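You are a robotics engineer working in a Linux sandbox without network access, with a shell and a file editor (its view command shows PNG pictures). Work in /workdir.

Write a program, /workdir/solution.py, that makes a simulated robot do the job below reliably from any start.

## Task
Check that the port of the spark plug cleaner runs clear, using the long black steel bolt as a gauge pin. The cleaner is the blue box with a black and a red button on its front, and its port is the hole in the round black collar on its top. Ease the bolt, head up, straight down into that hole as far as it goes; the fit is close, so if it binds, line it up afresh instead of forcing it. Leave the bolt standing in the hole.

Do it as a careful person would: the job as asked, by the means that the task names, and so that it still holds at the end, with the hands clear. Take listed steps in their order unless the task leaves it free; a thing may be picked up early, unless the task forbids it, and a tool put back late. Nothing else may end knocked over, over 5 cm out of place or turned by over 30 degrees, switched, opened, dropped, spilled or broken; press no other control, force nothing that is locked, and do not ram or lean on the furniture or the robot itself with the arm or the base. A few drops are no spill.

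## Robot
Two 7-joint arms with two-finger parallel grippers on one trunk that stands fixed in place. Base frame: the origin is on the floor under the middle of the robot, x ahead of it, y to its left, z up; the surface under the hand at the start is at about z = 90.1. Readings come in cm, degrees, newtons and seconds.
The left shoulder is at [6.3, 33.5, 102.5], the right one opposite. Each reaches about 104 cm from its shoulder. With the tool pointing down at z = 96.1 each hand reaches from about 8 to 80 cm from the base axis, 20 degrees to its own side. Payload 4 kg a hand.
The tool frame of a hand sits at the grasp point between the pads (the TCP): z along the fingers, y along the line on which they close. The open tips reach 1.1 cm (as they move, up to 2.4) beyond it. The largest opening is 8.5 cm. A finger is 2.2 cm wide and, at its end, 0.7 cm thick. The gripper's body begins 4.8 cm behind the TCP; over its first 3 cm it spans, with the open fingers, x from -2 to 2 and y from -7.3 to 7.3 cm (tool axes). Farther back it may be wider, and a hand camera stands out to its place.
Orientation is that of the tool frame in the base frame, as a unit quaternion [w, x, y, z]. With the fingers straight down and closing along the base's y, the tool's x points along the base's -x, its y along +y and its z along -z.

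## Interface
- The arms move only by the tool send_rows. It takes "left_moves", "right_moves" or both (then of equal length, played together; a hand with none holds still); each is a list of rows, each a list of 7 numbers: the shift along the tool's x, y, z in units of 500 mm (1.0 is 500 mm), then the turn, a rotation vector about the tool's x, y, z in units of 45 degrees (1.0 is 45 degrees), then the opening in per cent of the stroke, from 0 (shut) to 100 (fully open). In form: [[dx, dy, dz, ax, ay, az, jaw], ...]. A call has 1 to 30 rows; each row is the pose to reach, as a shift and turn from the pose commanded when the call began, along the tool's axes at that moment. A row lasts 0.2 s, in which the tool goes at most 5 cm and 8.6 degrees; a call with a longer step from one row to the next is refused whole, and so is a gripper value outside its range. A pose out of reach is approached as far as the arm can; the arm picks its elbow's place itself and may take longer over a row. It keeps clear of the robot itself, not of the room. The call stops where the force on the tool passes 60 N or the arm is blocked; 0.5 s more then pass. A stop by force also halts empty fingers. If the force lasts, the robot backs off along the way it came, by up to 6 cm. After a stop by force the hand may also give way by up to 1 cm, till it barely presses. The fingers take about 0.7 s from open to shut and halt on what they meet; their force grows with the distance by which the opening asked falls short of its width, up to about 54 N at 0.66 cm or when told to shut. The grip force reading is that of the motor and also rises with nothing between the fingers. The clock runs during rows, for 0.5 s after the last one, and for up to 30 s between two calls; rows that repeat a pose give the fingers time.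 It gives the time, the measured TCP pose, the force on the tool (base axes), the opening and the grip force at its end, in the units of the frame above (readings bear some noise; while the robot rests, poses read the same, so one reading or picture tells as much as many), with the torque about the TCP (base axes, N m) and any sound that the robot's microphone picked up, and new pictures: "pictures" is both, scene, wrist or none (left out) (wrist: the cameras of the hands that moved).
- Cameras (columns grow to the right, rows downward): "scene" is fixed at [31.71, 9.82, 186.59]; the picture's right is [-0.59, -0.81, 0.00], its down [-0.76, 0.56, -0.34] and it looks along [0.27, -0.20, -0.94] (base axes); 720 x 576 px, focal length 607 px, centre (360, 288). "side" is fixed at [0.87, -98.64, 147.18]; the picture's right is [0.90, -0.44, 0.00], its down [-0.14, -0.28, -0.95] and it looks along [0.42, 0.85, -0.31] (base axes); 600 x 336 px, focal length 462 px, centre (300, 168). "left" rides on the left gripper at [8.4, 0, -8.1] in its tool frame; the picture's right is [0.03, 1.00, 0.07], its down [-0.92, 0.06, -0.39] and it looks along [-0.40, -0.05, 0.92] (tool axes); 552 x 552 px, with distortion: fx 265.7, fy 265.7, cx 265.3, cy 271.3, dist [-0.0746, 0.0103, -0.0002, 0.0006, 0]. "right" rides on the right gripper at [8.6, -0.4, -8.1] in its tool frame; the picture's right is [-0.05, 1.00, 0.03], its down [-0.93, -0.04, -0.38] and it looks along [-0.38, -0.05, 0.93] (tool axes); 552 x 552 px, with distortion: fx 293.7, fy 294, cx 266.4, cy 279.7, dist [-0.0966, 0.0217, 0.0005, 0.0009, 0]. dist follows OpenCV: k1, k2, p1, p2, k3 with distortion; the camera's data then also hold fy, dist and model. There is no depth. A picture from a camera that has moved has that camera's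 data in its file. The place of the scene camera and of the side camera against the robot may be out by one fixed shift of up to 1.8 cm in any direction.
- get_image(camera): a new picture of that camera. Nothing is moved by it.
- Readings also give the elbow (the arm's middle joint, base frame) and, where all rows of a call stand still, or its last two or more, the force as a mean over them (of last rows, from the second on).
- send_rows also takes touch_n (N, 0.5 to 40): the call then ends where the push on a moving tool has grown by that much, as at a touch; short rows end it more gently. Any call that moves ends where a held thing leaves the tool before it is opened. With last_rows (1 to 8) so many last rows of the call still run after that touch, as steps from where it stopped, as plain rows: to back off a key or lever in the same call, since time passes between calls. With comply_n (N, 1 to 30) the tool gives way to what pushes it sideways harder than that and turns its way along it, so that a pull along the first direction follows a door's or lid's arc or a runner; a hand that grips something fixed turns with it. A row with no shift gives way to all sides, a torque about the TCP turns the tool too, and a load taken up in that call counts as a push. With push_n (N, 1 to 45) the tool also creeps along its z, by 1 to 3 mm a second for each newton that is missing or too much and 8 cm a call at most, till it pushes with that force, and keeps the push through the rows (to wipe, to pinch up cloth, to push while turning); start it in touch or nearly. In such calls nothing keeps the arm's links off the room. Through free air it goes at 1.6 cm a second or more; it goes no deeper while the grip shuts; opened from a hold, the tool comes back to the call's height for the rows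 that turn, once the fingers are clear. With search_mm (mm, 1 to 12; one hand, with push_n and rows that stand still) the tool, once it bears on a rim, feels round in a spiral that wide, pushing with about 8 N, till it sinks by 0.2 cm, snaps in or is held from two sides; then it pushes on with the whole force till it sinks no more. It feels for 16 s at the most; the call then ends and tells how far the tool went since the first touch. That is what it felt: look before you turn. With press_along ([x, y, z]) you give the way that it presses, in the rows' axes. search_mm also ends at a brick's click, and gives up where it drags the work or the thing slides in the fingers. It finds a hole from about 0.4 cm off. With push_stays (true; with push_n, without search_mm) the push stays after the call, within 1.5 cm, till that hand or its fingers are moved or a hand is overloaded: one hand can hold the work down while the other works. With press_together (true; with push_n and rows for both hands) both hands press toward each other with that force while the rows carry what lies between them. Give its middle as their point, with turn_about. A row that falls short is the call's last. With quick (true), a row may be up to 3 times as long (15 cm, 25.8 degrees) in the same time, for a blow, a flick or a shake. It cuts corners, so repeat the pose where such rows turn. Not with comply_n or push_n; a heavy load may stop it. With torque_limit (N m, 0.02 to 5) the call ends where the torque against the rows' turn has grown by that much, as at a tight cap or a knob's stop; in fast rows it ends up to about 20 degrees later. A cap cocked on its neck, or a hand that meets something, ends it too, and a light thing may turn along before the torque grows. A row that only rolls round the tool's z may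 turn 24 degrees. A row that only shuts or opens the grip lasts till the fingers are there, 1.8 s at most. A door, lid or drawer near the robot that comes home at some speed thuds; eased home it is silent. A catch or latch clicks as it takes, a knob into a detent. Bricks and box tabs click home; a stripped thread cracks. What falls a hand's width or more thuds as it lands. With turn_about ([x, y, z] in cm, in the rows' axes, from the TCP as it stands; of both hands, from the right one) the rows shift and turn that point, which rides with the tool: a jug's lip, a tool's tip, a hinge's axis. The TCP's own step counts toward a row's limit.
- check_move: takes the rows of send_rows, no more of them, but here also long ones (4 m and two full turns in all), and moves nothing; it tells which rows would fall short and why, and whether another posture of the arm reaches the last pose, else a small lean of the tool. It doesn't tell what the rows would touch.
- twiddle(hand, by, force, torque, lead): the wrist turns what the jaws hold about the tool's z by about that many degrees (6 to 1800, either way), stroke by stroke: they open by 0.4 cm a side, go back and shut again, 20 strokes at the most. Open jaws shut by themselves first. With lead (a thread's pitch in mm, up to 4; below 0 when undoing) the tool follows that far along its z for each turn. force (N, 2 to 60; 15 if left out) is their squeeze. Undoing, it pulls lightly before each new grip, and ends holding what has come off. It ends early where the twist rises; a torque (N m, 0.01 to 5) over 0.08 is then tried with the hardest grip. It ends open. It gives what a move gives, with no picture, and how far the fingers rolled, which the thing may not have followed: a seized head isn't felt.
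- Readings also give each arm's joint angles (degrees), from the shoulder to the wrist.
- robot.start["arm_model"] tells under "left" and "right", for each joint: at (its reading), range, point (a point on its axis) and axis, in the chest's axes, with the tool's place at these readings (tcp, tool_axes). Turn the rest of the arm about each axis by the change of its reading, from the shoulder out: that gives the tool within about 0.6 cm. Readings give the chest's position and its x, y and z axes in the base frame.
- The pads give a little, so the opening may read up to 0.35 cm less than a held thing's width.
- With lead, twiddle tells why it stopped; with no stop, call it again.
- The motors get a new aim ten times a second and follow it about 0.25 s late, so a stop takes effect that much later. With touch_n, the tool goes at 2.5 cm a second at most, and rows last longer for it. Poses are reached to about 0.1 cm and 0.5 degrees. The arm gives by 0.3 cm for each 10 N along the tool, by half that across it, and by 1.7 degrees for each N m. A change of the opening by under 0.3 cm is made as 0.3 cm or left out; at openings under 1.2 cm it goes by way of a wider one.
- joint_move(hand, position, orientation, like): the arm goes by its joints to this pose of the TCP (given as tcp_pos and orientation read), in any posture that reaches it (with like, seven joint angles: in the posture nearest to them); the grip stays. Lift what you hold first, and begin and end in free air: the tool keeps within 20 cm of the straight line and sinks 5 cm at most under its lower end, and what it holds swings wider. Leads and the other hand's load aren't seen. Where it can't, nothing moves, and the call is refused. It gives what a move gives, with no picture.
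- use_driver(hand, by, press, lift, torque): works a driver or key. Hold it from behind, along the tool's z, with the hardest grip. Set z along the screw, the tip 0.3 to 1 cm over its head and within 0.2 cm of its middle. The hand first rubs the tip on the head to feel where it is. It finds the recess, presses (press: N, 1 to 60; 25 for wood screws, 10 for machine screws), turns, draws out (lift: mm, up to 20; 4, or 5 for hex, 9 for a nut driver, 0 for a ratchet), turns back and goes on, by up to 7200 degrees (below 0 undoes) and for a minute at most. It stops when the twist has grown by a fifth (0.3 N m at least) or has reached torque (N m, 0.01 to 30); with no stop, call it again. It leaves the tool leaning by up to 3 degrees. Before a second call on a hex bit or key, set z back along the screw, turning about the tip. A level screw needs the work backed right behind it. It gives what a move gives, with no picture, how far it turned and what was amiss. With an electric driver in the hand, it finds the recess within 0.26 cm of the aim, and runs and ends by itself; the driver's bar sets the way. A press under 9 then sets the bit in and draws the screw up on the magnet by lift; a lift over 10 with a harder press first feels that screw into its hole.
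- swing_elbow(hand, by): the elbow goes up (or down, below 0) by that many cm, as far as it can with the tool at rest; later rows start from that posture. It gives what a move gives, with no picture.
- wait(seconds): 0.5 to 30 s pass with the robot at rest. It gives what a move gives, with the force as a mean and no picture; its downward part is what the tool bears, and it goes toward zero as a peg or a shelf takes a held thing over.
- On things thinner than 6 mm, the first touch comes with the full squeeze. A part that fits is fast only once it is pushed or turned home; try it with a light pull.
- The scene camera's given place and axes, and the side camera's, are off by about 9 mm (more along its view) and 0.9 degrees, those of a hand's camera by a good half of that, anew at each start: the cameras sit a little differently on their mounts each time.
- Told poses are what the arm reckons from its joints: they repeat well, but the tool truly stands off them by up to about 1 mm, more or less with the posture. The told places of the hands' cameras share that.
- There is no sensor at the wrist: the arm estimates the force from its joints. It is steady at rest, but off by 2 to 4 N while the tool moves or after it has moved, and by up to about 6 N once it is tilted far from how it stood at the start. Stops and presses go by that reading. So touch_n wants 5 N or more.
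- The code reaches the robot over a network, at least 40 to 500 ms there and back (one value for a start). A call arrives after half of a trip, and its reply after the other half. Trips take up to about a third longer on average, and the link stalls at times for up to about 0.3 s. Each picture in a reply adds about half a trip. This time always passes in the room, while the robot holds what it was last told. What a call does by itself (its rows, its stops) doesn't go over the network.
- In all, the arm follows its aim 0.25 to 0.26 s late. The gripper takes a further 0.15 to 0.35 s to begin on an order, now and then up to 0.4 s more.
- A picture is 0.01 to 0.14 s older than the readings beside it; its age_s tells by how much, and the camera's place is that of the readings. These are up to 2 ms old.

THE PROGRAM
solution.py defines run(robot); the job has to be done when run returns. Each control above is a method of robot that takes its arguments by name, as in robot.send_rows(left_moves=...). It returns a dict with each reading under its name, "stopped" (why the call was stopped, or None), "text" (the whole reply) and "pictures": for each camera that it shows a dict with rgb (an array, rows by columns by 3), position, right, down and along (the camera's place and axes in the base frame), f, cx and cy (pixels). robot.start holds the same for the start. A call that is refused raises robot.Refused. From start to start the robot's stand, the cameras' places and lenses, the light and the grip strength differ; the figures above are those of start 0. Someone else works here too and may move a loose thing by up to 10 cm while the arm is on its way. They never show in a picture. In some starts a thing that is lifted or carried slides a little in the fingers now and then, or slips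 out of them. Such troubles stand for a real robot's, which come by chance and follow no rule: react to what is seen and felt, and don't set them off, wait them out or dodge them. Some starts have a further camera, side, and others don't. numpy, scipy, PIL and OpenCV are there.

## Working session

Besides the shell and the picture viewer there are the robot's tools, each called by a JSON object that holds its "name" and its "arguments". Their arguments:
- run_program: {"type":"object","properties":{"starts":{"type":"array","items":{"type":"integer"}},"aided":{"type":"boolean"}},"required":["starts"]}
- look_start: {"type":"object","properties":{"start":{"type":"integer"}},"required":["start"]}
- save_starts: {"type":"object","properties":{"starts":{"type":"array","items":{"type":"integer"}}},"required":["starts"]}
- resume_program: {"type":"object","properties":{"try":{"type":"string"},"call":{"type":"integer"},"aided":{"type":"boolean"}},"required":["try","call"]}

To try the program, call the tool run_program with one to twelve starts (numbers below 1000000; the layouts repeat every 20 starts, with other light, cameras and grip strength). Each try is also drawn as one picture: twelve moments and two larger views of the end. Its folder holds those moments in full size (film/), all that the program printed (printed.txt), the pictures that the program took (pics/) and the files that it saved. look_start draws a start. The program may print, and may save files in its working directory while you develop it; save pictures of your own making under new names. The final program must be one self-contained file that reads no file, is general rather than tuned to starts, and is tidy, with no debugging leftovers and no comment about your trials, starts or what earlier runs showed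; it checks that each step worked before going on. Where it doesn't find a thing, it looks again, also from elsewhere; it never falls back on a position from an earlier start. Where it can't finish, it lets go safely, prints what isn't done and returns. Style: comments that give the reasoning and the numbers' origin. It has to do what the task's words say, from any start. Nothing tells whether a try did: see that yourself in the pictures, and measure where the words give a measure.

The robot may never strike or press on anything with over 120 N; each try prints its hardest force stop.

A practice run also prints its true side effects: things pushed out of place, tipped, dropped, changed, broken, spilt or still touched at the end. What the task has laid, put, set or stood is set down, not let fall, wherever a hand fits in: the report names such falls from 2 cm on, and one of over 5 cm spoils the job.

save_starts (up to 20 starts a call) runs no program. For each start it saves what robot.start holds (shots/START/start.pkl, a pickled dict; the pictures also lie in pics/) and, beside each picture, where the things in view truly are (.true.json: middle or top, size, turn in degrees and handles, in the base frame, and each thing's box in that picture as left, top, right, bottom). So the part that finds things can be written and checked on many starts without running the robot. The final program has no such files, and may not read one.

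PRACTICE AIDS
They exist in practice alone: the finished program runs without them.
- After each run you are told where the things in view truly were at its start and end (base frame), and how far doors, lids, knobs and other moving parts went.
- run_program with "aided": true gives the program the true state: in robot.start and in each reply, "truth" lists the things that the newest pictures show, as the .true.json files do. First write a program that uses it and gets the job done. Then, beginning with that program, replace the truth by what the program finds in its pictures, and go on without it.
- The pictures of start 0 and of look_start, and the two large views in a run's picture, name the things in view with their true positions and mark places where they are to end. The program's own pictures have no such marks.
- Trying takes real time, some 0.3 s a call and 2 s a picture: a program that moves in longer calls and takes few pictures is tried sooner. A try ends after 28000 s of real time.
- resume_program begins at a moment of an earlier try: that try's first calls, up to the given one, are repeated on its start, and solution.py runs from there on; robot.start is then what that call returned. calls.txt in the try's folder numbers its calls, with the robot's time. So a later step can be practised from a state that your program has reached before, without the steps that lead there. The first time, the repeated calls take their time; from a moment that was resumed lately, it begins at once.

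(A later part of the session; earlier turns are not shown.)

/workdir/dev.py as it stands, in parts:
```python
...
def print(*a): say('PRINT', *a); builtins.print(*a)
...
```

{"name": "run_program", "arguments": {"starts": [1010,1011,1012,1013,1014,1015,1016,1017,1018,1019]}}

```text
start 1010: the program ran to its end; ended at 141 s after 60 calls; force stops 0; side effects: none; picture: runs/018_start1010/film.png
truly, at the start (base frame, cm): long M14 bolt middle [49.4, -0.5, 91.8], turned -85.0 degrees; plug port top [86.1, 4.6, 99.9], turned -85.0 degrees; 68 mm wheel bearing middle [63.1, 24.9, 91.9], turned -21.0 degrees; spark plug middle [69.5, 14.6, 91.8], turned -86.0 degrees; spark plug middle [69.8, 11.1, 91.8], turned -86.0 degrees; spark plug middle [69.7, 18.4, 91.8], turned -90.0 degrees; bearing packer feed lever middle [77.8, 24.7, 122.9], turned to -0.0 degrees (shut 0.0, open 70.0); spark plug middle [70.8, 7.2, 91.8], turned -62.0 degrees; radiator cap middle [63.9, -32.1, 91.6], turned -95.0 degrees
truly, at the end (base frame, cm): long M14 bolt middle [86.1, 4.5, 104.8], turned -84.0 degrees; plug port top [86.1, 4.6, 99.9], turned -85.0 degrees; 68 mm wheel bearing middle [54.7, 44.2, 91.9], turned -117.0 degrees; shop sponge middle [30.9, 53.2, 92.6]; radiator cap middle [63.9, -32.1, 91.6], turned -95.0 degrees; 68 mm wheel bearing middle [66.6, 35.3, 91.9], turned -55.0 degrees; tool battery middle [69.0, -46.0, 94.1], turned -88.0 degrees; sanding block middle [56.3, 61.3, 92.4], turned 25.0 degrees; 68 mm wheel bearing middle [63.1, 24.9, 91.9], turned -21.0 degrees; bearing packer feed lever middle [77.8, 24.7, 122.9], turned to -0.0 degrees (shut 0.0, open 70.0); heater dial middle [69.7, 51.4, 95.2], turned to 0.0 degrees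 (shut 0.0, open 120.0); tool battery middle [64.3, -58.1, 94.1], turned -84.0 degrees; bearing packer quill middle [80.9, 31.2, 108.2], slid to -0.0 (shut 0.0, open 7.5); spark plug middle [69.7, 18.4, 91.8], turned -90.0 degrees
truly, parts that move: bearing packer feed lever turns from 0 (shut) to 70 (open) degrees: -0 at the start, -0 to -0 on the way, -0 at the end; heater dial turns from 0 (shut) to 120 (open) degrees: 0 at the start, 0 to 0 on the way, 0 at the end; bearing packer quill slides from 0 (shut) to 75 (open) mm: -0 at the start, -0 to -0 on the way, -0 at the end; spark button slides from 0 (shut) to 4 (open) mm: -0 at the start, -0 to -0 on the way, -0 at the end; blast button slides from 0 (shut) to 4 (open) mm: -0 at the start, -0 to -0 on the way, -0 at the end; bulb test button slides from 0 (shut) to 4 (open) mm: -0 at the start, -0 to -0 on the way, -0 at the end; plug shield turns from 0 (shut) to 100 (open) degrees: 100 at the start, 100 to 100 on the way, 100 at the end
The port runs clear: the bolt stands in it, head up, as deep as it goes.

start 1011: the program ran to its end; ended at 153 s after 84 calls; force stops 0; side effects: none; picture: runs/018_start1011/film.png
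truly, at the start (base frame, cm): long M14 bolt middle [45.0, -5.9, 91.7], turned -97.0 degrees; plug port top [82.0, -8.2, 99.8], turned -97.0 degrees; radiator cap middle [53.5, -36.5, 91.5], turned -57.0 degrees; tail lamp bulb middle [60.9, -25.4, 93.2], turned -108.0 degrees; tail lamp bulb middle [59.1, -11.8, 93.2], turned -90.0 degrees; 68 mm wheel bearing middle [59.3, 26.5, 91.8], turned -33.0 degrees; 68 mm wheel bearing middle [64.9, 15.9, 91.8], turned -93.0 degrees; tail lamp bulb middle [70.6, -25.5, 93.2], turned -125.0 degrees; spark lead's boot middle [74.8, -14.3, 100.6], turned -7.0 degrees; spark button middle [70.9, -8.9, 96.3], slid to -0.0 (shut 0.0, open 0.4); tool battery middle [54.3, -54.5, 94.0], turned -84.0 degrees; bulb test button middle [73.1, -33.5, 95.1], slid to -0.0 (shut 0.0, open 0.4); spark plug middle [68.3, 8.8, 91.7], turned -92.0 degrees; spark plug middle [67.7, 4.9, 91.7], turned -98.0 degrees; bearing packer feed lever middle [77.9, 13.2, 122.8], turned to -0.0 degrees (shut 0.0, open 70.0); spark plug middle [67.3, 1.4, 91.7], turned -98.0 degrees
truly, at the end (base frame, cm): long M14 bolt middle [82.0, -8.2, 104.7], turned -164.0 degrees; plug port top [82.0, -8.2, 99.8], turned -97.0 degrees; shop sponge middle [37.5, 50.4, 92.5]; radiator cap middle [53.5, -36.5, 91.5], turned -57.0 degrees; tool battery middle [54.3, -54.5, 94.0], turned -84.0 degrees; sanding block middle [61.0, 48.7, 92.3], turned 20.0 degrees; vent button middle [63.3, -56.6, 96.7], slid to -0.0 (shut 0.0, open 0.4); tail lamp bulb middle [60.9, -25.4, 93.2], turned -108.0 degrees; 68 mm wheel bearing middle [59.3, 26.5, 91.8], turned -33.0 degrees; 68 mm wheel bearing middle [64.6, 40.0, 91.8], turned -138.0 degrees; cap tester pump middle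 [71.4, -59.1, 108.9], turned to -0.0 degrees (shut 0.0, open 32.0); bulb test button middle [73.1, -33.5, 95.1], slid to -0.0 (shut 0.0, open 0.4); tool battery middle [52.1, -68.0, 94.0], turned -100.0 degrees; heater dial middle [75.2, 40.9, 95.1], turned to 0.0 degrees (shut 0.0, open 120.0); tail lamp bulb middle [70.6, -25.5, 93.2], turned -125.0 degrees; radiator cap tester middle [73.0, -53.3, 97.0], turned -101.0 degrees
truly, parts that move: spark button slides from 0 (shut) to 4 (open) mm: -0 at the start, -0 to -0 on the way, -0 at the end; bulb test button slides from 0 (shut) to 4 (open) mm: -0 at the start, -0 to -0 on the way, -0 at the end; bearing packer feed lever turns from 0 (shut) to 70 (open) degrees: -0 at the start, -0 to -0 on the way, -0 at the end; heater dial turns from 0 (shut) to 120 (open) degrees: 0 at the start, 0 to 0 on the way, 0 at the end; vent button slides from 0 (shut) to 4 (open) mm: -0 at the start, -0 to -0 on the way, -0 at the end; cap tester pump turns from 0 (shut) to 32 (open) degrees: -0 at the start, -0 to -0 on the way, -0 at the end; blast button slides from 0 (shut) to 4 (open) mm: -0 at the start, -0 to -0 on the way, -0 at the end; bearing packer quill slides from 0 (shut) to 75 (open) mm: -0 at the start, -0 to -0 on the way, -0 at the end
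Setback: stopped in row 13 (right hand): the held thing left the tool; the commanded pose is now the measured one.
The port runs clear: the bolt stands in it, head up, as deep as it goes.

start 1012: the program ran to its end; ended at 136 s after 68 calls; force stops 0; side effects: none; picture: runs/018_start1012/film.png
truly, at the start (base frame, cm): long M14 bolt middle [44.7, 3.8, 90.3], turned -84.0 degrees; plug port top [81.2, 9.7, 98.4], turned -84.0 degrees; 68 mm wheel bearing middle [60.1, 29.5, 90.4], turned -39.0 degrees; spark plug middle [64.2, 11.6, 90.3], turned -60.0 degrees; spark plug middle [63.9, 22.8, 90.3], turned -84.0 degrees; spark plug middle [65.1, 15.8, 90.3], turned -76.0 degrees; tail lamp bulb middle [60.9, -3.5, 91.8], turned -118.0 degrees; spark plug middle [65.1, 19.5, 90.3], turned -84.0 degrees; bearing packer feed lever middle [72.4, 29.7, 121.4], turned to -0.0 degrees (shut 0.0, open 70.0); radiator cap middle [59.1, -27.6, 90.1], turned -108.0 degrees; blast button middle [69.8, 13.0, 94.9], slid to -0.0 (shut 0.0, open 0.4); spark button middle [70.5, 6.6, 94.9], slid to -0.0 (shut 0.0, open 0.4); 68 mm wheel bearing middle [57.4, 41.4, 90.4], turned -23.0 degrees; tail lamp bulb middle [67.1, 0.4, 91.8], turned -49.0 degrees
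truly, at the end (base frame, cm): 
truly, parts that move: bearing packer feed lever turns from 0 (shut) to 70 (open) degrees: -0 at the start, -0 to -0 on the way, -0 at the end; blast button slides from 0 (shut) to 4 (open) mm: -0 at the start, -0 to -0 on the way, -0 at the end; spark button slides from 0 (shut) to 4 (open) mm: -0 at the start, -0 to -0 on the way, -0 at the end; bearing packer quill slides from 0 (shut) to 75 (open) mm: -0 at the start, -0 to -0 on the way, -0 at the end; heater dial turns from 0 (shut) to 120 (open) degrees: 0 at the start, 0 to 0 on the way, 0 at the end; vent button slides from 0 (shut) to 4 (open) mm: -0 at the start, -0 to -0 on the way, -0 at the end; bulb test button slides from 0 (shut) to 4 (open) mm: -0 at the start, -0 to -0 on the way, -0 at the end; cap tester pump turns from 0 (shut) to 32 (open) degrees: -0 at the start, -0 to -0 on the way, -0 at the end
The port runs clear: the bolt stands in it, head up, as deep as it goes.

start 1013: the program ran to its end; ended at 189 s after 117 calls; force stops 0; side effects: none; picture: runs/018_start1013/film.png
truly, at the start (base frame, cm): long M14 bolt middle [50.1, -2.9, 90.0], turned -94.0 degrees; plug port top [87.1, -3.3, 98.1], turned -94.0 degrees; tail lamp bulb middle [64.0, -18.8, 91.5], turned -92.0 degrees; tail lamp bulb middle [66.8, -9.7, 91.5], turned -125.0 degrees
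truly, at the end (base frame, cm): 
truly, parts that move: heater dial turns from 0 (shut) to 120 (open) degrees: 0 at the start, 0 to 0 on the way, 0 at the end; bearing packer feed lever turns from 0 (shut) to 70 (open) degrees: -0 at the start, -0 to -0 on the way, -0 at the end; vent button slides from 0 (shut) to 4 (open) mm: -0 at the start, -0 to -0 on the way, -0 at the end; blast button slides from 0 (shut) to 4 (open) mm: -0 at the start, -0 to -0 on the way, -0 at the end; spark button slides from 0 (shut) to 4 (open) mm: -0 at the start, -0 to -0 on the way, -0 at the end; plug shield turns from 0 (shut) to 100 (open) degrees: 100 at the start, 100 to 100 on the way, 100 at the end; bearing packer quill slides from 0 (shut) to 75 (open) mm: -0 at the start, -0 to -0 on the way, -0 at the end; bulb test button slides from 0 (shut) to 4 (open) mm: -0 at the start, -0 to -0 on the way, -0 at the end
Setback: stopped in row 7 (right hand): the held thing left the tool; the commanded pose is now the measured one.
Setback: stopped in row 10 (right hand): the held thing left the tool; the commanded pose is now the measured one.
Setback: stopped in row 5 (right hand): the held thing left the tool; the commanded pose is now the measured one.
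The port runs clear: the bolt stands in it, head up, as deep as it goes.

start 1014: the program ran to its end; ended at 109 s after 61 calls; force stops 0; side effects: none; picture: runs/018_start1014/film.png
truly, at the start (base frame, cm): long M14 bolt middle [48.9, -10.4, 91.7], turned -94.0 degrees; plug port top [85.9, -11.2, 99.8], turned -94.0 degrees; 68 mm wheel bearing middle [59.7, 15.6, 91.8], turned -86.0 degrees; tail lamp bulb middle [65.0, -23.2, 93.2], turned -117.0 degrees; radiator cap middle [61.6, -39.3, 91.5], turned -51.0 degrees; tail lamp bulb middle [68.4, -12.7, 93.2], turned -119.0 degrees; tail lamp bulb middle [71.4, -23.6, 93.2], turned -72.0 degrees; spark plug middle [70.8, 5.2, 91.7], turned -84.0 degrees; spark plug middle [70.8, 1.4, 91.7], turned -88.0 degrees; 68 mm wheel bearing middle [67.6, 24.6, 91.8], turned -67.0 degrees; bearing packer feed lever middle [80.9, 10.0, 122.9], turned to -0.0 degrees (shut 0.0, open 70.0); spark plug middle [71.1, -2.4, 91.7], turned -99.0 degrees; spark lead's boot middle [78.9, -17.6, 100.6], turned -4.0 degrees; spark button middle [74.9, -12.4, 96.3], slid to -0.0 (shut 0.0, open 0.4); spark plug middle [70.4, -6.3, 91.7], turned -115.0 degrees
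truly, at the end (base frame, cm): long M14 bolt middle [85.9, -11.3, 104.7], turned -95.0 degrees; plug port top [85.9, -11.2, 99.8], turned -94.0 degrees; shop sponge middle [39.0, 45.5, 92.5]; sanding block middle [58.0, 47.2, 92.3], turned 11.0 degrees; radiator cap middle [61.6, -39.3, 91.5], turned -51.0 degrees; 68 mm wheel bearing middle [62.9, 33.6, 91.8], turned -75.0 degrees; tool battery middle [59.6, -57.2, 94.0], turned -99.0 degrees; tail lamp bulb middle [65.0, -23.2, 93.2], turned -117.0 degrees; 68 mm wheel bearing middle [67.6, 24.6, 91.8], turned -67.0 degrees; 68 mm wheel bearing middle [59.7, 15.6, 91.8], turned -86.0 degrees; wire brush middle [59.9, 70.0, 92.8], turned -84.0 degrees; heater dial middle [77.1, 37.6, 95.1], turned to 0.0 degrees (shut 0.0, open 120.0); tail lamp bulb middle [71.4, -23.6, 93.2], turned -72.0 degrees; shop rag middle [41.1, 70.2, 90.9], its own corners [[30.1, 81.7, 90.9], [29.5, 59.9, 91.0], [51.4, 59.1, 90.9], [52.1, 80.9, 90.9]], 100% lying open; bulb test button middle [78.0, -36.9, 95.1], slid to -0.0 (shut 0.0, open 0.4); tool battery middle [53.9, -71.6, 94.0], turned -99.0 degrees
truly, parts that move: bearing packer feed lever turns from 0 (shut) to 70 (open) degrees: -0 at the start, -0 to -0 on the way, -0 at the end; spark button slides from 0 (shut) to 4 (open) mm: -0 at the start, -0 to -0 on the way, -0 at the end; heater dial turns from 0 (shut) to 120 (open) degrees: 0 at the start, 0 to 0 on the way, 0 at the end; bulb test button slides from 0 (shut) to 4 (open) mm: -0 at the start, -0 to -0 on the way, -0 at the end; blast button slides from 0 (shut) to 4 (open) mm: -0 at the start, -0 to -0 on the way, -0 at the end; bearing packer quill slides from 0 (shut) to 75 (open) mm: -0 at the start, -0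 to -0 on the way, -0 at the end; plug shield turns from 0 (shut) to 100 (open) degrees: 94 at the start, 94 to 94 on the way, 94 at the end
The port runs clear: the bolt stands in it, head up, as deep as it goes.

start 1015: the program ran to its end; ended at 116 s after 59 calls; force stops 0; side effects: none; picture: runs/018_start1015/film.png
truly, at the start (base frame, cm): long M14 bolt middle [50.8, -3.1, 91.4], turned -85.0 degrees; plug port top [87.5, 1.9, 99.5], turned -85.0 degrees; 68 mm wheel bearing middle [59.2, 22.5, 91.5], turned -68.0 degrees; tail lamp bulb middle [68.2, -9.6, 92.9], turned -139.0 degrees; spark plug middle [71.1, 8.4, 91.4], turned -86.0 degrees; spark plug middle [71.7, 11.9, 91.4], turned -100.0 degrees; 68 mm wheel bearing middle [57.3, 39.1, 91.5], turned -33.0 degrees; spark plug middle [71.3, 4.7, 91.4], turned -84.0 degrees; spark plug middle [71.8, 16.2, 91.4], turned -117.0 degrees; bearing packer feed lever middle [79.2, 22.1, 122.5], turned to -0.0 degrees (shut 0.0, open 70.0)
truly, at the end (base frame, cm): long M14 bolt middle [87.5, 1.9, 104.4], turned -86.0 degrees; plug port top [87.5, 1.9, 99.5], turned -85.0 degrees; 68 mm wheel bearing middle [57.3, 39.1, 91.5], turned -33.0 degrees; sanding block middle [51.9, 52.3, 92.0], turned 27.0 degrees; shop sponge middle [32.3, 50.6, 92.2]; 68 mm wheel bearing middle [59.2, 22.5, 91.5], turned -68.0 degrees; 68 mm wheel bearing middle [67.8, 43.0, 91.5], turned -69.0 degrees; tool battery middle [68.5, -49.4, 93.7], turned -107.0 degrees; heater dial middle [71.1, 48.7, 94.8], turned to 0.0 degrees (shut 0.0, open 120.0); bearing packer feed lever middle [79.2, 22.1, 122.5], turned to -0.0 degrees (shut 0.0, open 70.0); radiator cap middle [71.3, -38.4,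 91.2], turned -37.0 degrees; bearing packer quill middle [82.3, 28.5, 107.8], slid to -0.0 (shut 0.0, open 7.5); tool battery middle [70.4, -62.3, 93.7], turned -101.0 degrees; wire brush middle [49.2, 78.0, 92.5], turned -75.0 degrees
truly, parts that move: bearing packer feed lever turns from 0 (shut) to 70 (open) degrees: -0 at the start, -0 to -0 on the way, -0 at the end; heater dial turns from 0 (shut) to 120 (open) degrees: 0 at the start, 0 to 0 on the way, 0 at the end; bearing packer quill slides from 0 (shut) to 75 (open) mm: -0 at the start, -0 to -0 on the way, -0 at the end; blast button slides from 0 (shut) to 4 (open) mm: -0 at the start, -0 to -0 on the way, -0 at the end; spark button slides from 0 (shut) to 4 (open) mm: -0 at the start, -0 to -0 on the way, -0 at the end; plug shield turns from 0 (shut) to 100 (open) degrees: 100 at the start, 100 to 100 on the way, 100 at the end; bulb test button slides from 0 (shut) to 4 (open) mm: -0 at the start, -0 to -0 on the way, -0 at the end
The port runs clear: the bolt stands in it, head up, as deep as it goes.

start 1016: the program ran to its end; ended at 107 s after 59 calls; force stops 0; side effects: none; picture: runs/018_start1016/film.png
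truly, at the start (base frame, cm): long M14 bolt middle [44.7, -4.1, 90.9], turned -96.0 degrees; plug port top [81.6, -6.1, 99.0], turned -96.0 degrees; tail lamp bulb middle [60.3, -14.3, 92.4], turned -131.0 degrees; 68 mm wheel bearing middle [60.7, 17.0, 91.0], turned -18.0 degrees; tail lamp bulb middle [63.3, -19.6, 92.4], turned -91.0 degrees; radiator cap middle [51.7, -38.4, 90.7], turned -145.0 degrees; spark plug middle [67.2, 6.9, 90.9], turned -97.0 degrees; spark plug middle [66.8, 3.4, 90.9], turned -97.0 degrees; bearing packer feed lever middle [77.3, 15.3, 122.0], turned to -0.0 degrees (shut 0.0, open 70.0); 68 mm wheel bearing middle [63.8, 26.7, 91.0], turned -109.0 degrees; spark plug middle [68.7, 10.7, 90.9], turned -84.0 degrees; tail lamp bulb middle [68.8, -12.9, 92.4], turned -65.0 degrees; spark plug middle [67.1, -1.3, 90.9], turned -90.0 degrees; spark button middle [70.5, -6.9, 95.5], slid to -0.0 (shut 0.0, open 0.4); spark lead's boot middle [74.5, -12.2, 99.8], turned -6.0 degrees; blast button middle [71.2, -0.4, 95.5], slid to -0.0 (shut 0.0, open 0.4)
truly, at the end (base frame, cm): 
truly, parts that move: bearing packer feed lever turns from 0 (shut) to 70 (open) degrees: -0 at the start, -0 to -0 on the way, -0 at the end; spark button slides from 0 (shut) to 4 (open) mm: -0 at the start, -0 to -0 on the way, -0 at the end; blast button slides from 0 (shut) to 4 (open) mm: -0 at the start, -0 to -0 on the way, -0 at the end; heater dial turns from 0 (shut) to 120 (open) degrees: 0 at the start, 0 to 0 on the way, 0 at the end; cap tester pump turns from 0 (shut) to 32 (open) degrees: -0 at the start, -0 to -0 on the way, -0 at the end; vent button slides from 0 (shut) to 4 (open) mm: -0 at the start, -0 to -0 on the way, -0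 at the end; bulb test button slides from 0 (shut) to 4 (open) mm: -0 at the start, -0 to -0 on the way, -0 at the end; plug shield turns from 0 (shut) to 100 (open) degrees: 94.9 at the start, 94.9 to 94.9 on the way, 94.9 at the end
The port runs clear: the bolt stands in it, head up, as deep as it goes.

start 1017: the program ran to its end; ended at 110 s after 61 calls; force stops 0; side effects: none; picture: runs/018_start1017/film.png
truly, at the start (base frame, cm): long M14 bolt middle [45.0, 2.6, 91.3], turned -85.0 degrees; plug port top [81.7, 7.8, 99.4], turned -85.0 degrees; 68 mm wheel bearing middle [53.5, 31.5, 91.5], turned -98.0 degrees; tail lamp bulb middle [62.3, -13.9, 92.9], turned -112.0 degrees; spark plug middle [64.4, 17.9, 91.3], turned -96.0 degrees; bearing packer feed lever middle [73.3, 28.0, 122.5], turned to -0.0 degrees (shut 0.0, open 70.0); spark plug middle [65.3, 14.2, 91.3], turned -86.0 degrees; spark plug middle [65.4, 21.4, 91.3], turned -103.0 degrees; tail lamp bulb middle [67.7, 0.1, 92.9], turned -38.0 degrees; radiator cap middle [62.4, -30.3, 91.1], turned -104.0 degrees; spark plug middle [66.0, 10.3, 91.3], turned -99.0 degrees; blast button middle [70.4, 11.3, 95.9], slid to -0.0 (shut 0.0, open 0.4); spark button middle [70.9, 4.9, 95.9], slid to -0.0 (shut 0.0, open 0.4); 68 mm wheel bearing middle [60.7, 40.6, 91.5], turned -52.0 degrees
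truly, at the end (base frame, cm): long M14 bolt middle [81.5, 7.8, 104.4], turned -62.0 degrees; plug port top [81.7, 7.8, 99.4], turned -85.0 degrees; 68 mm wheel bearing middle [53.5, 31.5, 91.5], turned -98.0 degrees; bearing packer feed lever middle [73.3, 28.0, 122.5], turned to -0.0 degrees (shut 0.0, open 70.0); 68 mm wheel bearing middle [60.7, 40.6, 91.5], turned -52.0 degrees; sanding block middle [46.0, 57.5, 91.9], turned -29.0 degrees; 68 mm wheel bearing middle [57.0, 52.1, 91.5], turned -54.0 degrees; bearing packer quill middle [76.3, 34.5, 107.7], slid to -0.0 (shut 0.0, open 7.5); radiator cap middle [62.4, -30.3, 91.1], turned -104.0 degrees; tool battery middle [67.1, -45.5, 93.6], turned -76.0 degrees; heater dial middle [65.0, 54.5, 94.7], turned to 0.0 degrees (shut 0.0, open 120.0); shop sponge middle [26.2, 56.1, 92.2]; tool battery middle [65.8, -57.4, 93.6], turned -95.0 degrees; spark plug middle [65.4, 21.4, 91.3], turned -103.0 degrees; spark plug middle [64.4, 17.9, 91.3], turned -96.0 degrees; tail lamp bulb middle [62.3, -13.9, 92.9], turned -112.0 degrees
truly, parts that move: bearing packer feed lever turns from 0 (shut) to 70 (open) degrees: -0 at the start, -0 to -0 on the way, -0 at the end; blast button slides from 0 (shut) to 4 (open) mm: -0 at the start, -0 to -0 on the way, -0 at the end; spark button slides from 0 (shut) to 4 (open) mm: -0 at the start, -0 to -0 on the way, -0 at the end; bearing packer quill slides from 0 (shut) to 75 (open) mm: -0 at the start, -0 to -0 on the way, -0 at the end; heater dial turns from 0 (shut) to 120 (open) degrees: 0 at the start, 0 to 0 on the way, 0 at the end; vent button slides from 0 (shut) to 4 (open) mm: -0 at the start, -0 to -0 on the way, -0 at the end; bulb test button slides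 from 0 (shut) to 4 (open) mm: -0 at the start, -0 to -0 on the way, -0 at the end; cap tester pump turns from 0 (shut) to 32 (open) degrees: -0 at the start, -0 to -0 on the way, -0 at the end
The port runs clear: the bolt stands in it, head up, as deep as it goes.

start 1018: the program ran to its end; ended at 112 s after 59 calls; force stops 0; side effects: none; picture: runs/018_start1018/film.png
truly, at the start (base frame, cm): long M14 bolt middle [48.3, -4.1, 90.0], turned -94.0 degrees; plug port top [85.3, -4.6, 98.1], turned -94.0 degrees; spark plug middle [69.4, 11.4, 90.0], turned -115.0 degrees; 68 mm wheel bearing middle [68.5, 20.9, 90.1], turned -51.0 degrees; spark plug middle [70.5, 7.7, 90.0], turned -99.0 degrees; spark plug middle [69.9, 4.5, 90.0], turned -85.0 degrees; tail lamp bulb middle [66.1, -22.8, 91.5], turned -41.0 degrees; spark plug middle [69.8, 0.5, 90.0], turned -89.0 degrees; bearing packer feed lever middle [80.1, 16.6, 121.1], turned to -0.0 degrees (shut 0.0, open 70.0)
truly, at the end (base frame, cm): 
truly, parts that move: bearing packer feed lever turns from 0 (shut) to 70 (open) degrees: -0 at the start, -0 to -0 on the way, -0 at the end; heater dial turns from 0 (shut) to 120 (open) degrees: 0 at the start, 0 to 0 on the way, 0 at the end; vent button slides from 0 (shut) to 4 (open) mm: -0 at the start, -0 to -0 on the way, -0 at the end; bulb test button slides from 0 (shut) to 4 (open) mm: -0 at the start, -0 to -0 on the way, -0 at the end; blast button slides from 0 (shut) to 4 (open) mm: -0 at the start, -0 to -0 on the way, -0 at the end; spark button slides from 0 (shut) to 4 (open) mm: -0 at the start, -0 to -0 on the way, -0 at the end; bearing packer quill slides from 0 (shut) to 75 (open) mm: -0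 at the start, -0 to -0 on the way, -0 at the end; plug shield turns from 0 (shut) to 100 (open) degrees: 95.6 at the start, 95.6 to 95.6 on the way, 95.6 at the end
The port runs clear: the bolt stands in it, head up, as deep as it goes.

start 1019: the program ran to its end; ended at 127 s after 59 calls; force stops 0; side effects: none; picture: runs/018_start1019/film.png
truly, at the start (base frame, cm): long M14 bolt middle [48.3, -8.9, 90.5], turned -95.0 degrees; plug port top [85.3, -10.0, 98.6], turned -95.0 degrees; tail lamp bulb middle [64.2, -25.1, 92.0], turned -139.0 degrees; 68 mm wheel bearing middle [59.0, 17.9, 90.6], turned -25.0 degrees; radiator cap middle [58.2, -40.2, 90.3], turned -139.0 degrees; tail lamp bulb middle [72.7, -23.7, 92.0], turned -42.0 degrees; 68 mm wheel bearing middle [61.1, 31.9, 90.6], turned -56.0 degrees; spark lead's boot middle [78.2, -16.4, 99.4], turned -5.0 degrees; spark button middle [74.2, -11.1, 95.1], slid to -0.0 (shut 0.0, open 0.4); tail lamp bulb middle [73.5, -14.6, 92.0], turned -112.0 degrees; spark plug middle [70.8, 6.8, 90.5], turned -107.0 degrees; spark plug middle [70.2, 2.7, 90.5], turned -92.0 degrees; spark plug middle [70.2, -0.9, 90.5], turned -96.0 degrees; spark plug middle [70.3, -5.2, 90.5], turned -80.0 degrees; bearing packer feed lever middle [80.5, 11.2, 121.6], turned to -0.0 degrees (shut 0.0, open 70.0); 68 mm wheel bearing middle [67.8, 25.8, 90.6], turned -49.0 degrees
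truly, at the end (base frame, cm): 
truly, parts that move: spark button slides from 0 (shut) to 4 (open) mm: -0 at the start, -0 to -0 on the way, -0 at the end; bearing packer feed lever turns from 0 (shut) to 70 (open) degrees: -0 at the start, -0 to -0 on the way, -0 at the end; heater dial turns from 0 (shut) to 120 (open) degrees: 0 at the start, 0 to 0 on the way, 0 at the end; bulb test button slides from 0 (shut) to 4 (open) mm: -0 at the start, -0 to -0 on the way, -0 at the end; blast button slides from 0 (shut) to 4 (open) mm: -0 at the start, -0 to -0 on the way, -0 at the end; bearing packer quill slides from 0 (shut) to 75 (open) mm: -0 at the start, -0 to -0 on the way, -0 at the end; plug shield turns from 0 (shut) to 100 (open) degrees: 97.8 at the start, 97.8 to 97.8 on the way, 97.8 at the end
The port runs clear: the bolt stands in it, head up, as deep as it goes.
```

```bash
cd /workdir && cmp solution.py main.py && echo same && ls runs | tail -12 && ls runs/018_start1012 runs/018_start1012/pics | head -80 && python3 -c "
from PIL import Image
print(Image.open('runs/018_start1012/film.png').size)"
```

```text
same
017_start1008
017_start1009
018_start1010
018_start1011
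018_start1012
018_start1013
018_start1014
018_start1015
018_start1016
018_start1017
018_start1018
018_start1019
runs/018_start1012:
calls.txt
film
film.png
pics
printed.txt
solution.py

runs/018_start1012/pics:
000_left.json
000_left.png
000_right.json
000_right.png
000_scene.json
000_scene.png
000_side.json
000_side.png
005_scene.json
005_scene.png
006_scene.json
006_scene.png
010_left.json
010_left.png
014_left.json
014_left.png
016_left.json
016_left.png
019_left.json
019_left.png
026_left.json
026_left.png
028_left.json
028_left.png
030_left.json
030_left.png
035_left.json
035_left.png
037_left.json
037_left.png
040_left.json
040_left.png
049_left.json
049_left.png
053_left.json
053_left.png
064_left.json
064_left.png
072_left.json
072_left.png
076_left.json
076_left.png
079_left.json
079_left.png
(1280, 1000)
```

```bash
cd /workdir && wc -l solution.py && sed -n 1,420p solution.py
```

```text
797 solution.py
"""Stands the long bolt, head up, in the port of the spark plug cleaner.

The cleaner's shield hangs over the port, so the hand has to come in level, holding the bolt
from the side. The bolt is picked up from above, turned upright, stood on the bench and taken
again just under its head. The hand's camera measures both the port and the held bolt from
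the same attitude, so that the camera's own error drops out. The last centimetres go by touch.

Lengths are in cm, angles in degrees, forces in newtons, places in the base frame.
"""
import itertools
from dataclasses import dataclass

import cv2
import numpy as np
from scipy.ndimage import map_coordinates
from scipy.optimize import least_squares
from scipy.spatial.transform import Rotation

UP = np.array([0.0, 0.0, 1.0])

# The bolt is an M14 x 90 with a hexagon head, 21 mm across its flats.
BOLT_LENGTH, SHANK_LENGTH, SHANK_RADIUS, HEAD_RADIUS = 9.9, 9.0, 0.7, 1.21
# Lying, it rests on its tip and its head: its middle is this high, its axis this far off level.
LYING_HEIGHT, LYING_SLOPE = 0.9, 2.2
# The cleaner, as measured in pictures. The collar stands in the middle of the box's top, which
# is the floor of the port. The hole leaves the bolt just over 0.2 cm a side.
COLLAR_RADIUS, COLLAR_HEIGHT, HOLE_RADIUS = 2.2, 2.0, 0.93
BOX_HALF_DEPTH, BOX_HALF_WIDTH, BOX_HEIGHT = 9.8, 8.55, 9.0
NOMINAL_BENCH = 90.0  # good to 1 cm; serves until the cameras and a touch have told better

FINGER_REACH = 2.4  # of the nearly shut fingertips beyond the TCP
PALM_EDGE = np.array([1.0, 0, -5.0])  # tool frame: the hand's camera looks down over this edge
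# The bolt's tip in the tool frame, with the shank across the middle of the pads and their upper
# edge (1.1 cm over the TCP) 0.3 cm under the head.
DEEP_GRIP = np.array([1.1 + 0.3 - SHANK_LENGTH, 0, 0.55])
# Openings in per cent of 8.5 cm. WIDE stays short of the grit jar, 6 cm beside the port. AJAR
# clears the head by 0.5 cm a side, LOOSE the shank by 0.2. HOLD is 0.3 cm under the shank's
# width, which gives some 20 N: ample for 130 g.
OPEN, WIDE, AJAR, LOOSE, HOLD = 100, 65, 40, 21, 12
HELD_WIDTHS = (1.15, 1.6)  # what the jaws may read with the shank between them; empty, 1.0
TOUCH = 6  # just over the 2 to 4 N by which the force reading wanders
DOWNWARD_REACH = 68  # from the shoulder, with the tool pointing down at the bench
LEVEL_REACH = 61  # any nearer to the shoulder, the elbow can't fold enough for a level hand
GOOD_FIT = 0.65  # share of a model's edge that must be seen; stray edges match up to 0.6
ATTEMPTS = 12


class Setback(Exception):
    """A step didn't work; the job can be taken up again from a fresh look."""


# ---------------------------------------------------------------------------- geometry

def level(heading):
    """The level unit vector at this angle from the base's x."""
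    return np.array([np.cos(np.radians(heading)), np.sin(np.radians(heading)), 0.0])


def axes(heading, dip):
    """Tool axes (columns): z along `heading` and `dip` below level, y level, camera on top."""
    ahead, sin, cos = level(heading), np.sin(np.radians(dip)), np.cos(np.radians(dip))
    return np.column_stack([ahead * sin + UP * cos, level(heading - 90), ahead * cos - UP * sin])


def angles(frame):
    """The heading and dip of such axes."""
    return np.degrees(np.arctan2([frame[0, 1], -frame[2, 2]], [-frame[1, 1], frame[2, 0]]))


def span(limit, step):
    return np.linspace(-limit, limit, 2 * int(np.ceil(limit / step)) + 1)


def grid(*values):
    """All combinations of the values; with pairs, these are the corners of a box."""
    return np.array(list(itertools.product(*values)), float)


def square(centre, reach):
    """Level points, half a centimetre apart, round the centre."""
    return centre + grid(span(reach, 0.5), span(reach, 0.5), [0])


def ring(radius, z, count=24, turn=0.0):
    a = np.radians(turn + np.arange(count) * 360 / count)
    return np.column_stack([radius * np.cos(a), radius * np.sin(a), np.full(count, z)])


@dataclass
class Bolt:
    """The bolt's pose: the middle of its tip, and axes whose x runs from there to the head."""
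    tip: np.ndarray
    frame: np.ndarray

    def at(self, length):
        return self.tip + length * self.frame[:, 0]

    @property
    def upright(self):
        return self.frame[2, 0] > 0.7

    def moved(self, q):
        """Shifted by q[:3], and turned by q[3:5] about its y and z where the fingers hold it."""
        frame = self.frame @ Rotation.from_rotvec([0, *q[3:5]], degrees=True).as_matrix()
        return Bolt(self.at(7) + self.frame @ q[:3] - 7 * frame[:, 0], frame)

    def solid(self, *rings):
        """Sets rings round the bolt's axis, with their z counted from the tip."""
        return self.tip + np.vstack(rings)[:, [2, 0, 1]] @ self.frame.T

    def parts(self, roll):
        """Head and shank: the head is chamfered, and the thread looks a little thinner."""
        return [self.solid(ring(HEAD_RADIUS, SHANK_LENGTH + 0.1, 6, roll),
                           ring(HEAD_RADIUS, BOLT_LENGTH - 0.17, 6, roll),
                           ring(HEAD_RADIUS - 0.17, BOLT_LENGTH, 6, roll)),
                self.solid(ring(SHANK_RADIUS - 0.15, 0, 16), ring(SHANK_RADIUS - 0.06, 0.1, 16),
                           ring(SHANK_RADIUS, SHANK_LENGTH, 16))]


# ---------------------------------------------------------------------------- pictures

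class View:
    """One picture with its camera; `shift` corrects the camera's given place."""

    def __init__(self, picture, shift=0.0):
        self.eye = np.asarray(picture["position"], float) + shift
        self.axes = np.array([picture[k] for k in ("right", "down", "along")], float)
        self.focal = np.array([picture["f"], picture.get("fy", picture["f"])])
        self.centre = np.array([picture["cx"], picture["cy"]])
        self.dist = np.asarray(picture.get("dist", np.zeros(5)), float)
        rgb = np.asarray(picture["rgb"], np.float32) + 1
        # Most of any picture is grey bench or black gripper, so its median tint is the cast.
        rgb /= np.median(rgb / rgb.mean(axis=2, keepdims=True), axis=(0, 1))
        red, blue = rgb[..., 0], rgb[..., 2]
        self.grey = rgb.mean(axis=2)
        self.blue = np.maximum(blue - 0.6 * red, 0)  # black on blue stands out even in shade
        self.blueness = np.clip(5 * (blue - red) / (blue + red + 20), 0, 1)  # 1 on the cleaner

    def project(self, points):
        q = (points - self.eye) @ self.axes.T
        # Far outside the picture the lens formula folds back, hence the clip.
        x, y = (np.clip(q[..., k] / np.maximum(q[..., 2], 0.1), -1.7, 1.7) for k in (0, 1))
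        k1, k2, p1, p2, k3 = self.dist
        r2 = x * x + y * y
        gain = 1 + r2 * (k1 + r2 * (k2 + r2 * k3))
        return self.centre + self.focal * np.stack(
            [x * gain + 2 * p1 * x * y + p2 * (r2 + 2 * x * x),
             y * gain + 2 * p2 * x * y + p1 * (r2 + 2 * y * y)], axis=-1)

    def shows(self, pixels):
        return np.all((pixels > 2) & (pixels < np.array(self.grey.shape[::-1]) - 3), axis=-1)


def sample(image, pixels):
    return map_coordinates(image, [pixels[..., 1], pixels[..., 0]], order=1, mode="nearest")


def log_shade(image):
    """Differences in this image are brightness ratios; the 8 keeps grain in the dark small."""
    return np.log(cv2.GaussianBlur(image, (0, 0), 1.0) + 8)


class Outline:
    """The edge of a dark shape in one view.

    parts(q) gives the corners of the shape's convex pieces for parameters q. Its edge isn't
    looked for within the pieces of covers(q).
    """

    def __init__(self, view, image, parts, covers=lambda q: []):
        self.view, self.parts, self.covers = view, parts, covers
        self.image, self.shade = cv2.GaussianBlur(image, (0, 0), 0.7), log_shade(image)
        self.marks = self.normals = self.edges = self.found = None

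    def trace(self, q):
        """Lays marks, 2.5 px or more apart, on the edge: (corner, next corner, share of way)."""
        pieces = [self.view.project(part).astype(np.float32) for part in self.parts(q)]
        covers = [self.view.project(part).astype(np.float32) for part in self.covers(q)]
        hulls = [cv2.convexHull(corners) for corners in pieces + covers]
        marks, normals, first = [], [], 0
        for k, corners in enumerate(pieces):
            others = hulls[:k] + hulls[k + 1:]
            order = cv2.convexHull(corners, returnPoints=False).ravel()
            for i, j in zip(order, np.roll(order, -1)):
                side = corners[j] - corners[i]
                length = np.linalg.norm(side)
                count = int(min(length / 2.5 + 0.7, 24))
                for share in (np.arange(count) + 0.5) / max(count, 1):
                    at = corners[i] + share * side
                    if self.view.shows(at) and all(
                            cv2.pointPolygonTest(hull, at.tolist(), True) < -2 for hull in others):
                        marks.append((first + i, first + j, share))
                        normals.append([side[1] / length, -side[0] / length])
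            first += len(corners)
        self.marks, self.normals = np.reshape(marks, (-1, 3)), np.reshape(normals, (-1, 2))

    def pixels(self, q):
        corners = self.view.project(np.vstack(self.parts(q)))
        ends, share = corners[self.marks[:, :2].astype(int)], self.marks[:, 2:]
        return ends[:, 0] * (1 - share) + ends[:, 1] * share

    def search(self, q, offsets):
        """Of all combinations of the offsets to q, the one with most contrast along the edge."""
        self.trace(q)
        at, tries = self.pixels(q), grid(*offsets)
        slopes = np.array([(self.pixels(q + step) - at) / 0.01 for step in 0.01 * np.eye(len(q))])
        moved, out = at + np.tensordot(tries, slopes, 1), 2 * self.normals
        rise = sample(self.shade, moved + out) - sample(self.shade, moved - out)
        # tanh: a faint edge all round counts for more than a glaring one on one side.
        return q + tries[np.argmax(np.tanh(rise / 0.5).sum(axis=1))]

    def snap(self, q, reach):
        """Finds for each mark the step to a tenth lighter or more, within `reach` pixels."""
        self.trace(q)
        steps, out = span(reach + 0.5, 0.25), self.normals[:, None]
        across = self.pixels(q)[:, None] + steps[:, None] * out
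        outer, inner = sample(self.image, across + out), sample(self.image, across - out)
        best = np.arange(len(across)), np.argmax(outer - inner, axis=1)
        self.edges = across[best]
        self.found = (np.abs(steps[best[1]]) <= reach) & (outer[best] + 8 > 1.1 * (inner[best] + 8))

    def misses(self, q):
        return np.sum((self.pixels(q) - self.edges) * self.normals, axis=1)[self.found]


def fit(outlines, q, spread):
    """Fits q, expected within `spread` of zero, to the edges.

    Returns q and the share of the marks that have an edge within a pixel.
    """
    def cost(q):
        # Edges are good to half a pixel; the logarithm keeps stray ones from pulling.
        misses = np.concatenate([outline.misses(q) for outline in outlines]) / 0.5
        return np.r_[np.sign(misses) * np.sqrt(np.log1p(misses ** 2)), q / spread]

    for reach in (4, 3, 2, 2):
        for outline in outlines:
            outline.snap(q, reach)
        # The solver sizes its first step by the start value, so it counts from one spread.
        q = (least_squares(lambda u: cost((u - 1) * spread), q / spread + 1, max_nfev=12).x
             - 1) * spread
    hits = sum(np.sum(np.abs(outline.misses(q)) < 1) for outline in outlines)
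    return q, hits / max(sum(len(outline.marks) for outline in outlines), 20)


def peaks(points, scores, count):
    """Indices of the best points with a score above zero, at least 4 cm apart."""
    scores = scores.copy()
    for _ in range(count):
        if not np.any(scores > 0):
            return
        best = np.argmax(scores)
        yield best
        scores[np.linalg.norm(points - points[best], axis=1) < 4] = 0


def best_of(fits):
    """Of (thing, quality) pairs, the best thing; None if even that one fits badly."""
    thing, quality = max(fits, key=lambda pair: pair[1], default=(None, 0))
    return thing if quality >= GOOD_FIT else None


def fit_camera(view, tcp, frame, width):
    """How far (tool frame) a hand's camera sits off its given place, by its own open pads."""
    gap = width / 2

    def both_fingers(corners, q):
        return [tcp + (corners * [1, side, 1] - q) @ frame.T for side in (1, -1)]

    # The black rubber is 2.05 cm wide and 0.23 thick, with rounded corners at the tip; behind
    # it come black links, against which it has no edge.
    rubber = np.vstack([grid((-1.025, 1.025), (gap, gap + 0.23), (-2.5, 0.95)),
                        grid((-0.875, 0.875), (gap, gap + 0.23), (1.1,))])
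    links = grid((-2, 2), (gap - 0.1, gap + 3), (-6, -2.2))
    outline = Outline(view, view.grey, lambda q: both_fingers(rubber, q),
                      lambda q: both_fingers(links, q))
    q = np.zeros(3)
    for reach in (2.2, 0.6):  # the search takes the perspective for linear, so go over it again
        q = outline.search(q, [span(reach, 0.14)] * 3)
    return fit([outline], q, np.full(3, 0.6))


def fit_port(view, guess):
    """The middle of the port's floor, by the collar against the blue and the hole in it."""
    collar = np.vstack([ring(COLLAR_RADIUS - inset, z) for inset, z in (  # with rounded edges
        (0.12, 0), (0, 0.12), (0, COLLAR_HEIGHT - 0.12), (0.12, COLLAR_HEIGHT))])
    outer = Outline(view, view.blue, lambda q: [guess + q + collar])
    inner = Outline(view, view.grey, lambda q: [guess + q + ring(HOLE_RADIUS, COLLAR_HEIGHT)])
    q = outer.search(np.zeros(3), [span(1.2, 0.15), span(1.2, 0.15), [0]])
    q, quality = fit([outer, inner], q, np.array([2, 2, 0.7]))
    return guess + q, quality


def find_port(view, points):
    """Looks at these points for a patch of the collar's size with blue all round it."""
    def blueness(radius):
        pixels = view.project(points[:, None] + ring(radius, COLLAR_HEIGHT / 2, 12))
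        return (sample(view.blueness, pixels) * view.shows(pixels)).mean(axis=1)

    scores = blueness(COLLAR_RADIUS + 1.8) - blueness(COLLAR_RADIUS - 0.5) - 0.3
    return best_of([fit_port(view, points[k]) for k in peaks(points, scores, 3)])


def cleaner_heading(view, port):
    """The heading from the cleaner's front to its back, by the outline of the blue box."""
    # The box's edges are rounded, which takes about 0.4 cm off its outline's top and bottom.
    corners = grid((-BOX_HALF_DEPTH, BOX_HALF_DEPTH), (-BOX_HALF_WIDTH, BOX_HALF_WIDTH),
                   (0.4 - BOX_HEIGHT, -0.4))
    outline = Outline(view, 100 * (1 - view.blueness),
                      lambda q: [port + q[:3] + corners @ [level(q[3]), level(q[3] + 90), UP]])
    q = np.zeros(4)
    for _ in range(2):  # the search takes a turn for a straight step, so go over it again
        q = outline.search(q, [span(0.4, 0.2), span(0.4, 0.2), [0], span(20, 1)])
    return fit([outline], q, np.array([0.5, 0.5, 0.5, 20]))[0][3]


def fit_bolt(view, image, guess, slack, hidden=()):
    """The bolt's pose, within `slack` (as in Bolt.moved) of the guess.

    `hidden` is a stretch of the shank (cm from the tip) that has black before or behind it.
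    """
    sleeve = [ring(SHANK_RADIUS + 0.1, z, 12) for z in hidden]
    outline = Outline(view, image, lambda q: guess.moved(q).parts(q[5]),
                      lambda q: [guess.moved(q).solid(*sleeve)] if sleeve else [])
    # Steps of about 3 px at the head; a turn of 12 degrees moves the tip about as far as 1 cm.
    step = 3 * np.linalg.norm(guess.at(SHANK_LENGTH) - view.eye) / view.focal[0]
    offsets = [span(limit, step * scale) for limit, scale in zip(slack, (1, 1, 1.5, 18, 12))]
    q = outline.search(np.zeros(6), offsets + [[0]])
    spread = np.r_[slack, 60] / 2
    q, quality = max((fit([outline], np.r_[q[:5], roll], spread) for roll in (0, -20, 20)),
                     key=lambda pair: pair[1])
    return guess.moved(q), quality


def find_bolt(view, places):
    """Looks for the bolt, lying or standing, with its middle over one of these places."""
    shade = log_shade(view.grey)
    # All that is under half as bright as the bench counts as equally black.
    shade = np.maximum(shade, np.median(sample(shade, view.project(places))) - 0.75)
    # Only places darker than their surroundings (3 cm across) can be on the shank.
    size = int(3 * view.focal[0] / (view.eye[2] - places[0, 2])) | 1
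    dark = cv2.morphologyEx(shade, cv2.MORPH_BLACKHAT, np.ones((size, size), np.uint8))

    def dark_middles(height):
        pixels = view.project(places + height * UP)
        return places[view.shows(pixels) & (sample(dark, pixels) > 0.2)] + height * UP

    def bar_score(middles, axis):
        """Above zero where a bar, darker than both its sides, runs for the bolt's length only."""
        aside = np.cross(axis, middles - view.eye)[:, None]
        aside *= 1.5 / np.linalg.norm(aside, axis=2, keepdims=True)
        line = middles[:, None] + np.outer([-7, 7, -4, -3, -1.5, 0, 1.5, 3, 4], axis)
        left, bar, right = (sample(shade, view.project(line + k * aside)) for k in (-1, 0, 1))
        sides = np.minimum(left, right)
        beyond = np.clip((sides - bar)[:, :2] / 0.4, 0, 1)
        # The bolt is black throughout, so all of it is judged by its lightest place.
        along = np.tanh((sides[:, 2:] - bar[:, 2:].max(axis=1, keepdims=True)) / 0.4)
        return along.mean(axis=1) - 0.6 * beyond.mean(axis=1) - 0.25

    def guess(middle, heading, dip):
        frame = axes(heading, dip)
        return Bolt(middle - BOLT_LENGTH / 2 * frame[:, 0], frame)

    middles, headings = dark_middles(LYING_HEIGHT), np.arange(0, 180, 7.5)
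    scores = np.array([bar_score(middles, level(heading)) for heading in headings])
    guesses = [guess(middles[k], headings[np.argmax(scores[:, k])] + turn, 90 - LYING_SLOPE)
               for k in peaks(middles, scores.max(axis=0), 3) for turn in (0, 180)]
    middles = dark_middles(BOLT_LENGTH / 2)
    standing = [guess(middles[k], 0, 0) for k in peaks(middles, bar_score(middles, UP), 3)]
    return (best_of([fit_bolt(view, view.grey, g, (1.5, 0.5, 0.6, 1, 7)) for g in guesses])
            or best_of([fit_bolt(view, view.grey, g, (0.4, 1.2, 1.2, 1, 1)) for g in standing]))


# ---------------------------------------------------------------------------- the arms

class Hand:
    """One arm. Moves start from the measured pose, so that small errors don't add up."""

    def __init__(self, robot, side):
        self.robot, self.side = robot, side
        self.sign = 1 if side == "left" else -1
        self.shoulder = np.array([6.3, 33.5 * self.sign, 0.0])  # its place over the floor
        # At its own side, high over the bench and out of the scene camera's way.
        self.home = np.array([44, 40 * self.sign, NOMINAL_BENCH + 30])
        self.jaw = OPEN
        self.camera_shift = np.zeros(3)
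        self.port = None  # the port's floor, as this hand's camera has measured it
        self.note(robot.start)

    def note(self, reply):
        self.position = np.array(reply[self.side + "_tcp_pos"], float)
        self.frame = Rotation.from_quat(np.roll(reply[self.side + "_orientation"], -1)).as_matrix()
        self.width = reply[self.side + "_grip_width"]

    @property
    def holding(self):
        return self.jaw == HOLD and HELD_WIDTHS[0] < self.width < HELD_WIDTHS[1]

    def distance(self, point):
        return np.linalg.norm((point - self.shoulder)[:2])

    def bearing(self, point):
        x, y, _ = point - self.shoulder
        return np.degrees(np.arctan2(y, x))

    def unwound(self, heading, point):
        """The heading as the wrist gets to it: it rolls 165 degrees either way from the arm."""
        bearing = self.bearing(point)
        return bearing + (heading - bearing + 180) % 360 - 180

    def to_tool(self, bolt):
        return Bolt(self.frame.T @ (bolt.tip - self.position), self.frame.T @ bolt.frame)

    def to_base(self, bolt):
        return Bolt(self.position + self.frame @ bolt.tip, self.frame @ bolt.frame)

    def look(self):
        picture = self.robot.get_image(camera=self.side)["pictures"][self.side]
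        return View(picture, self.frame @ self.camera_shift)
```

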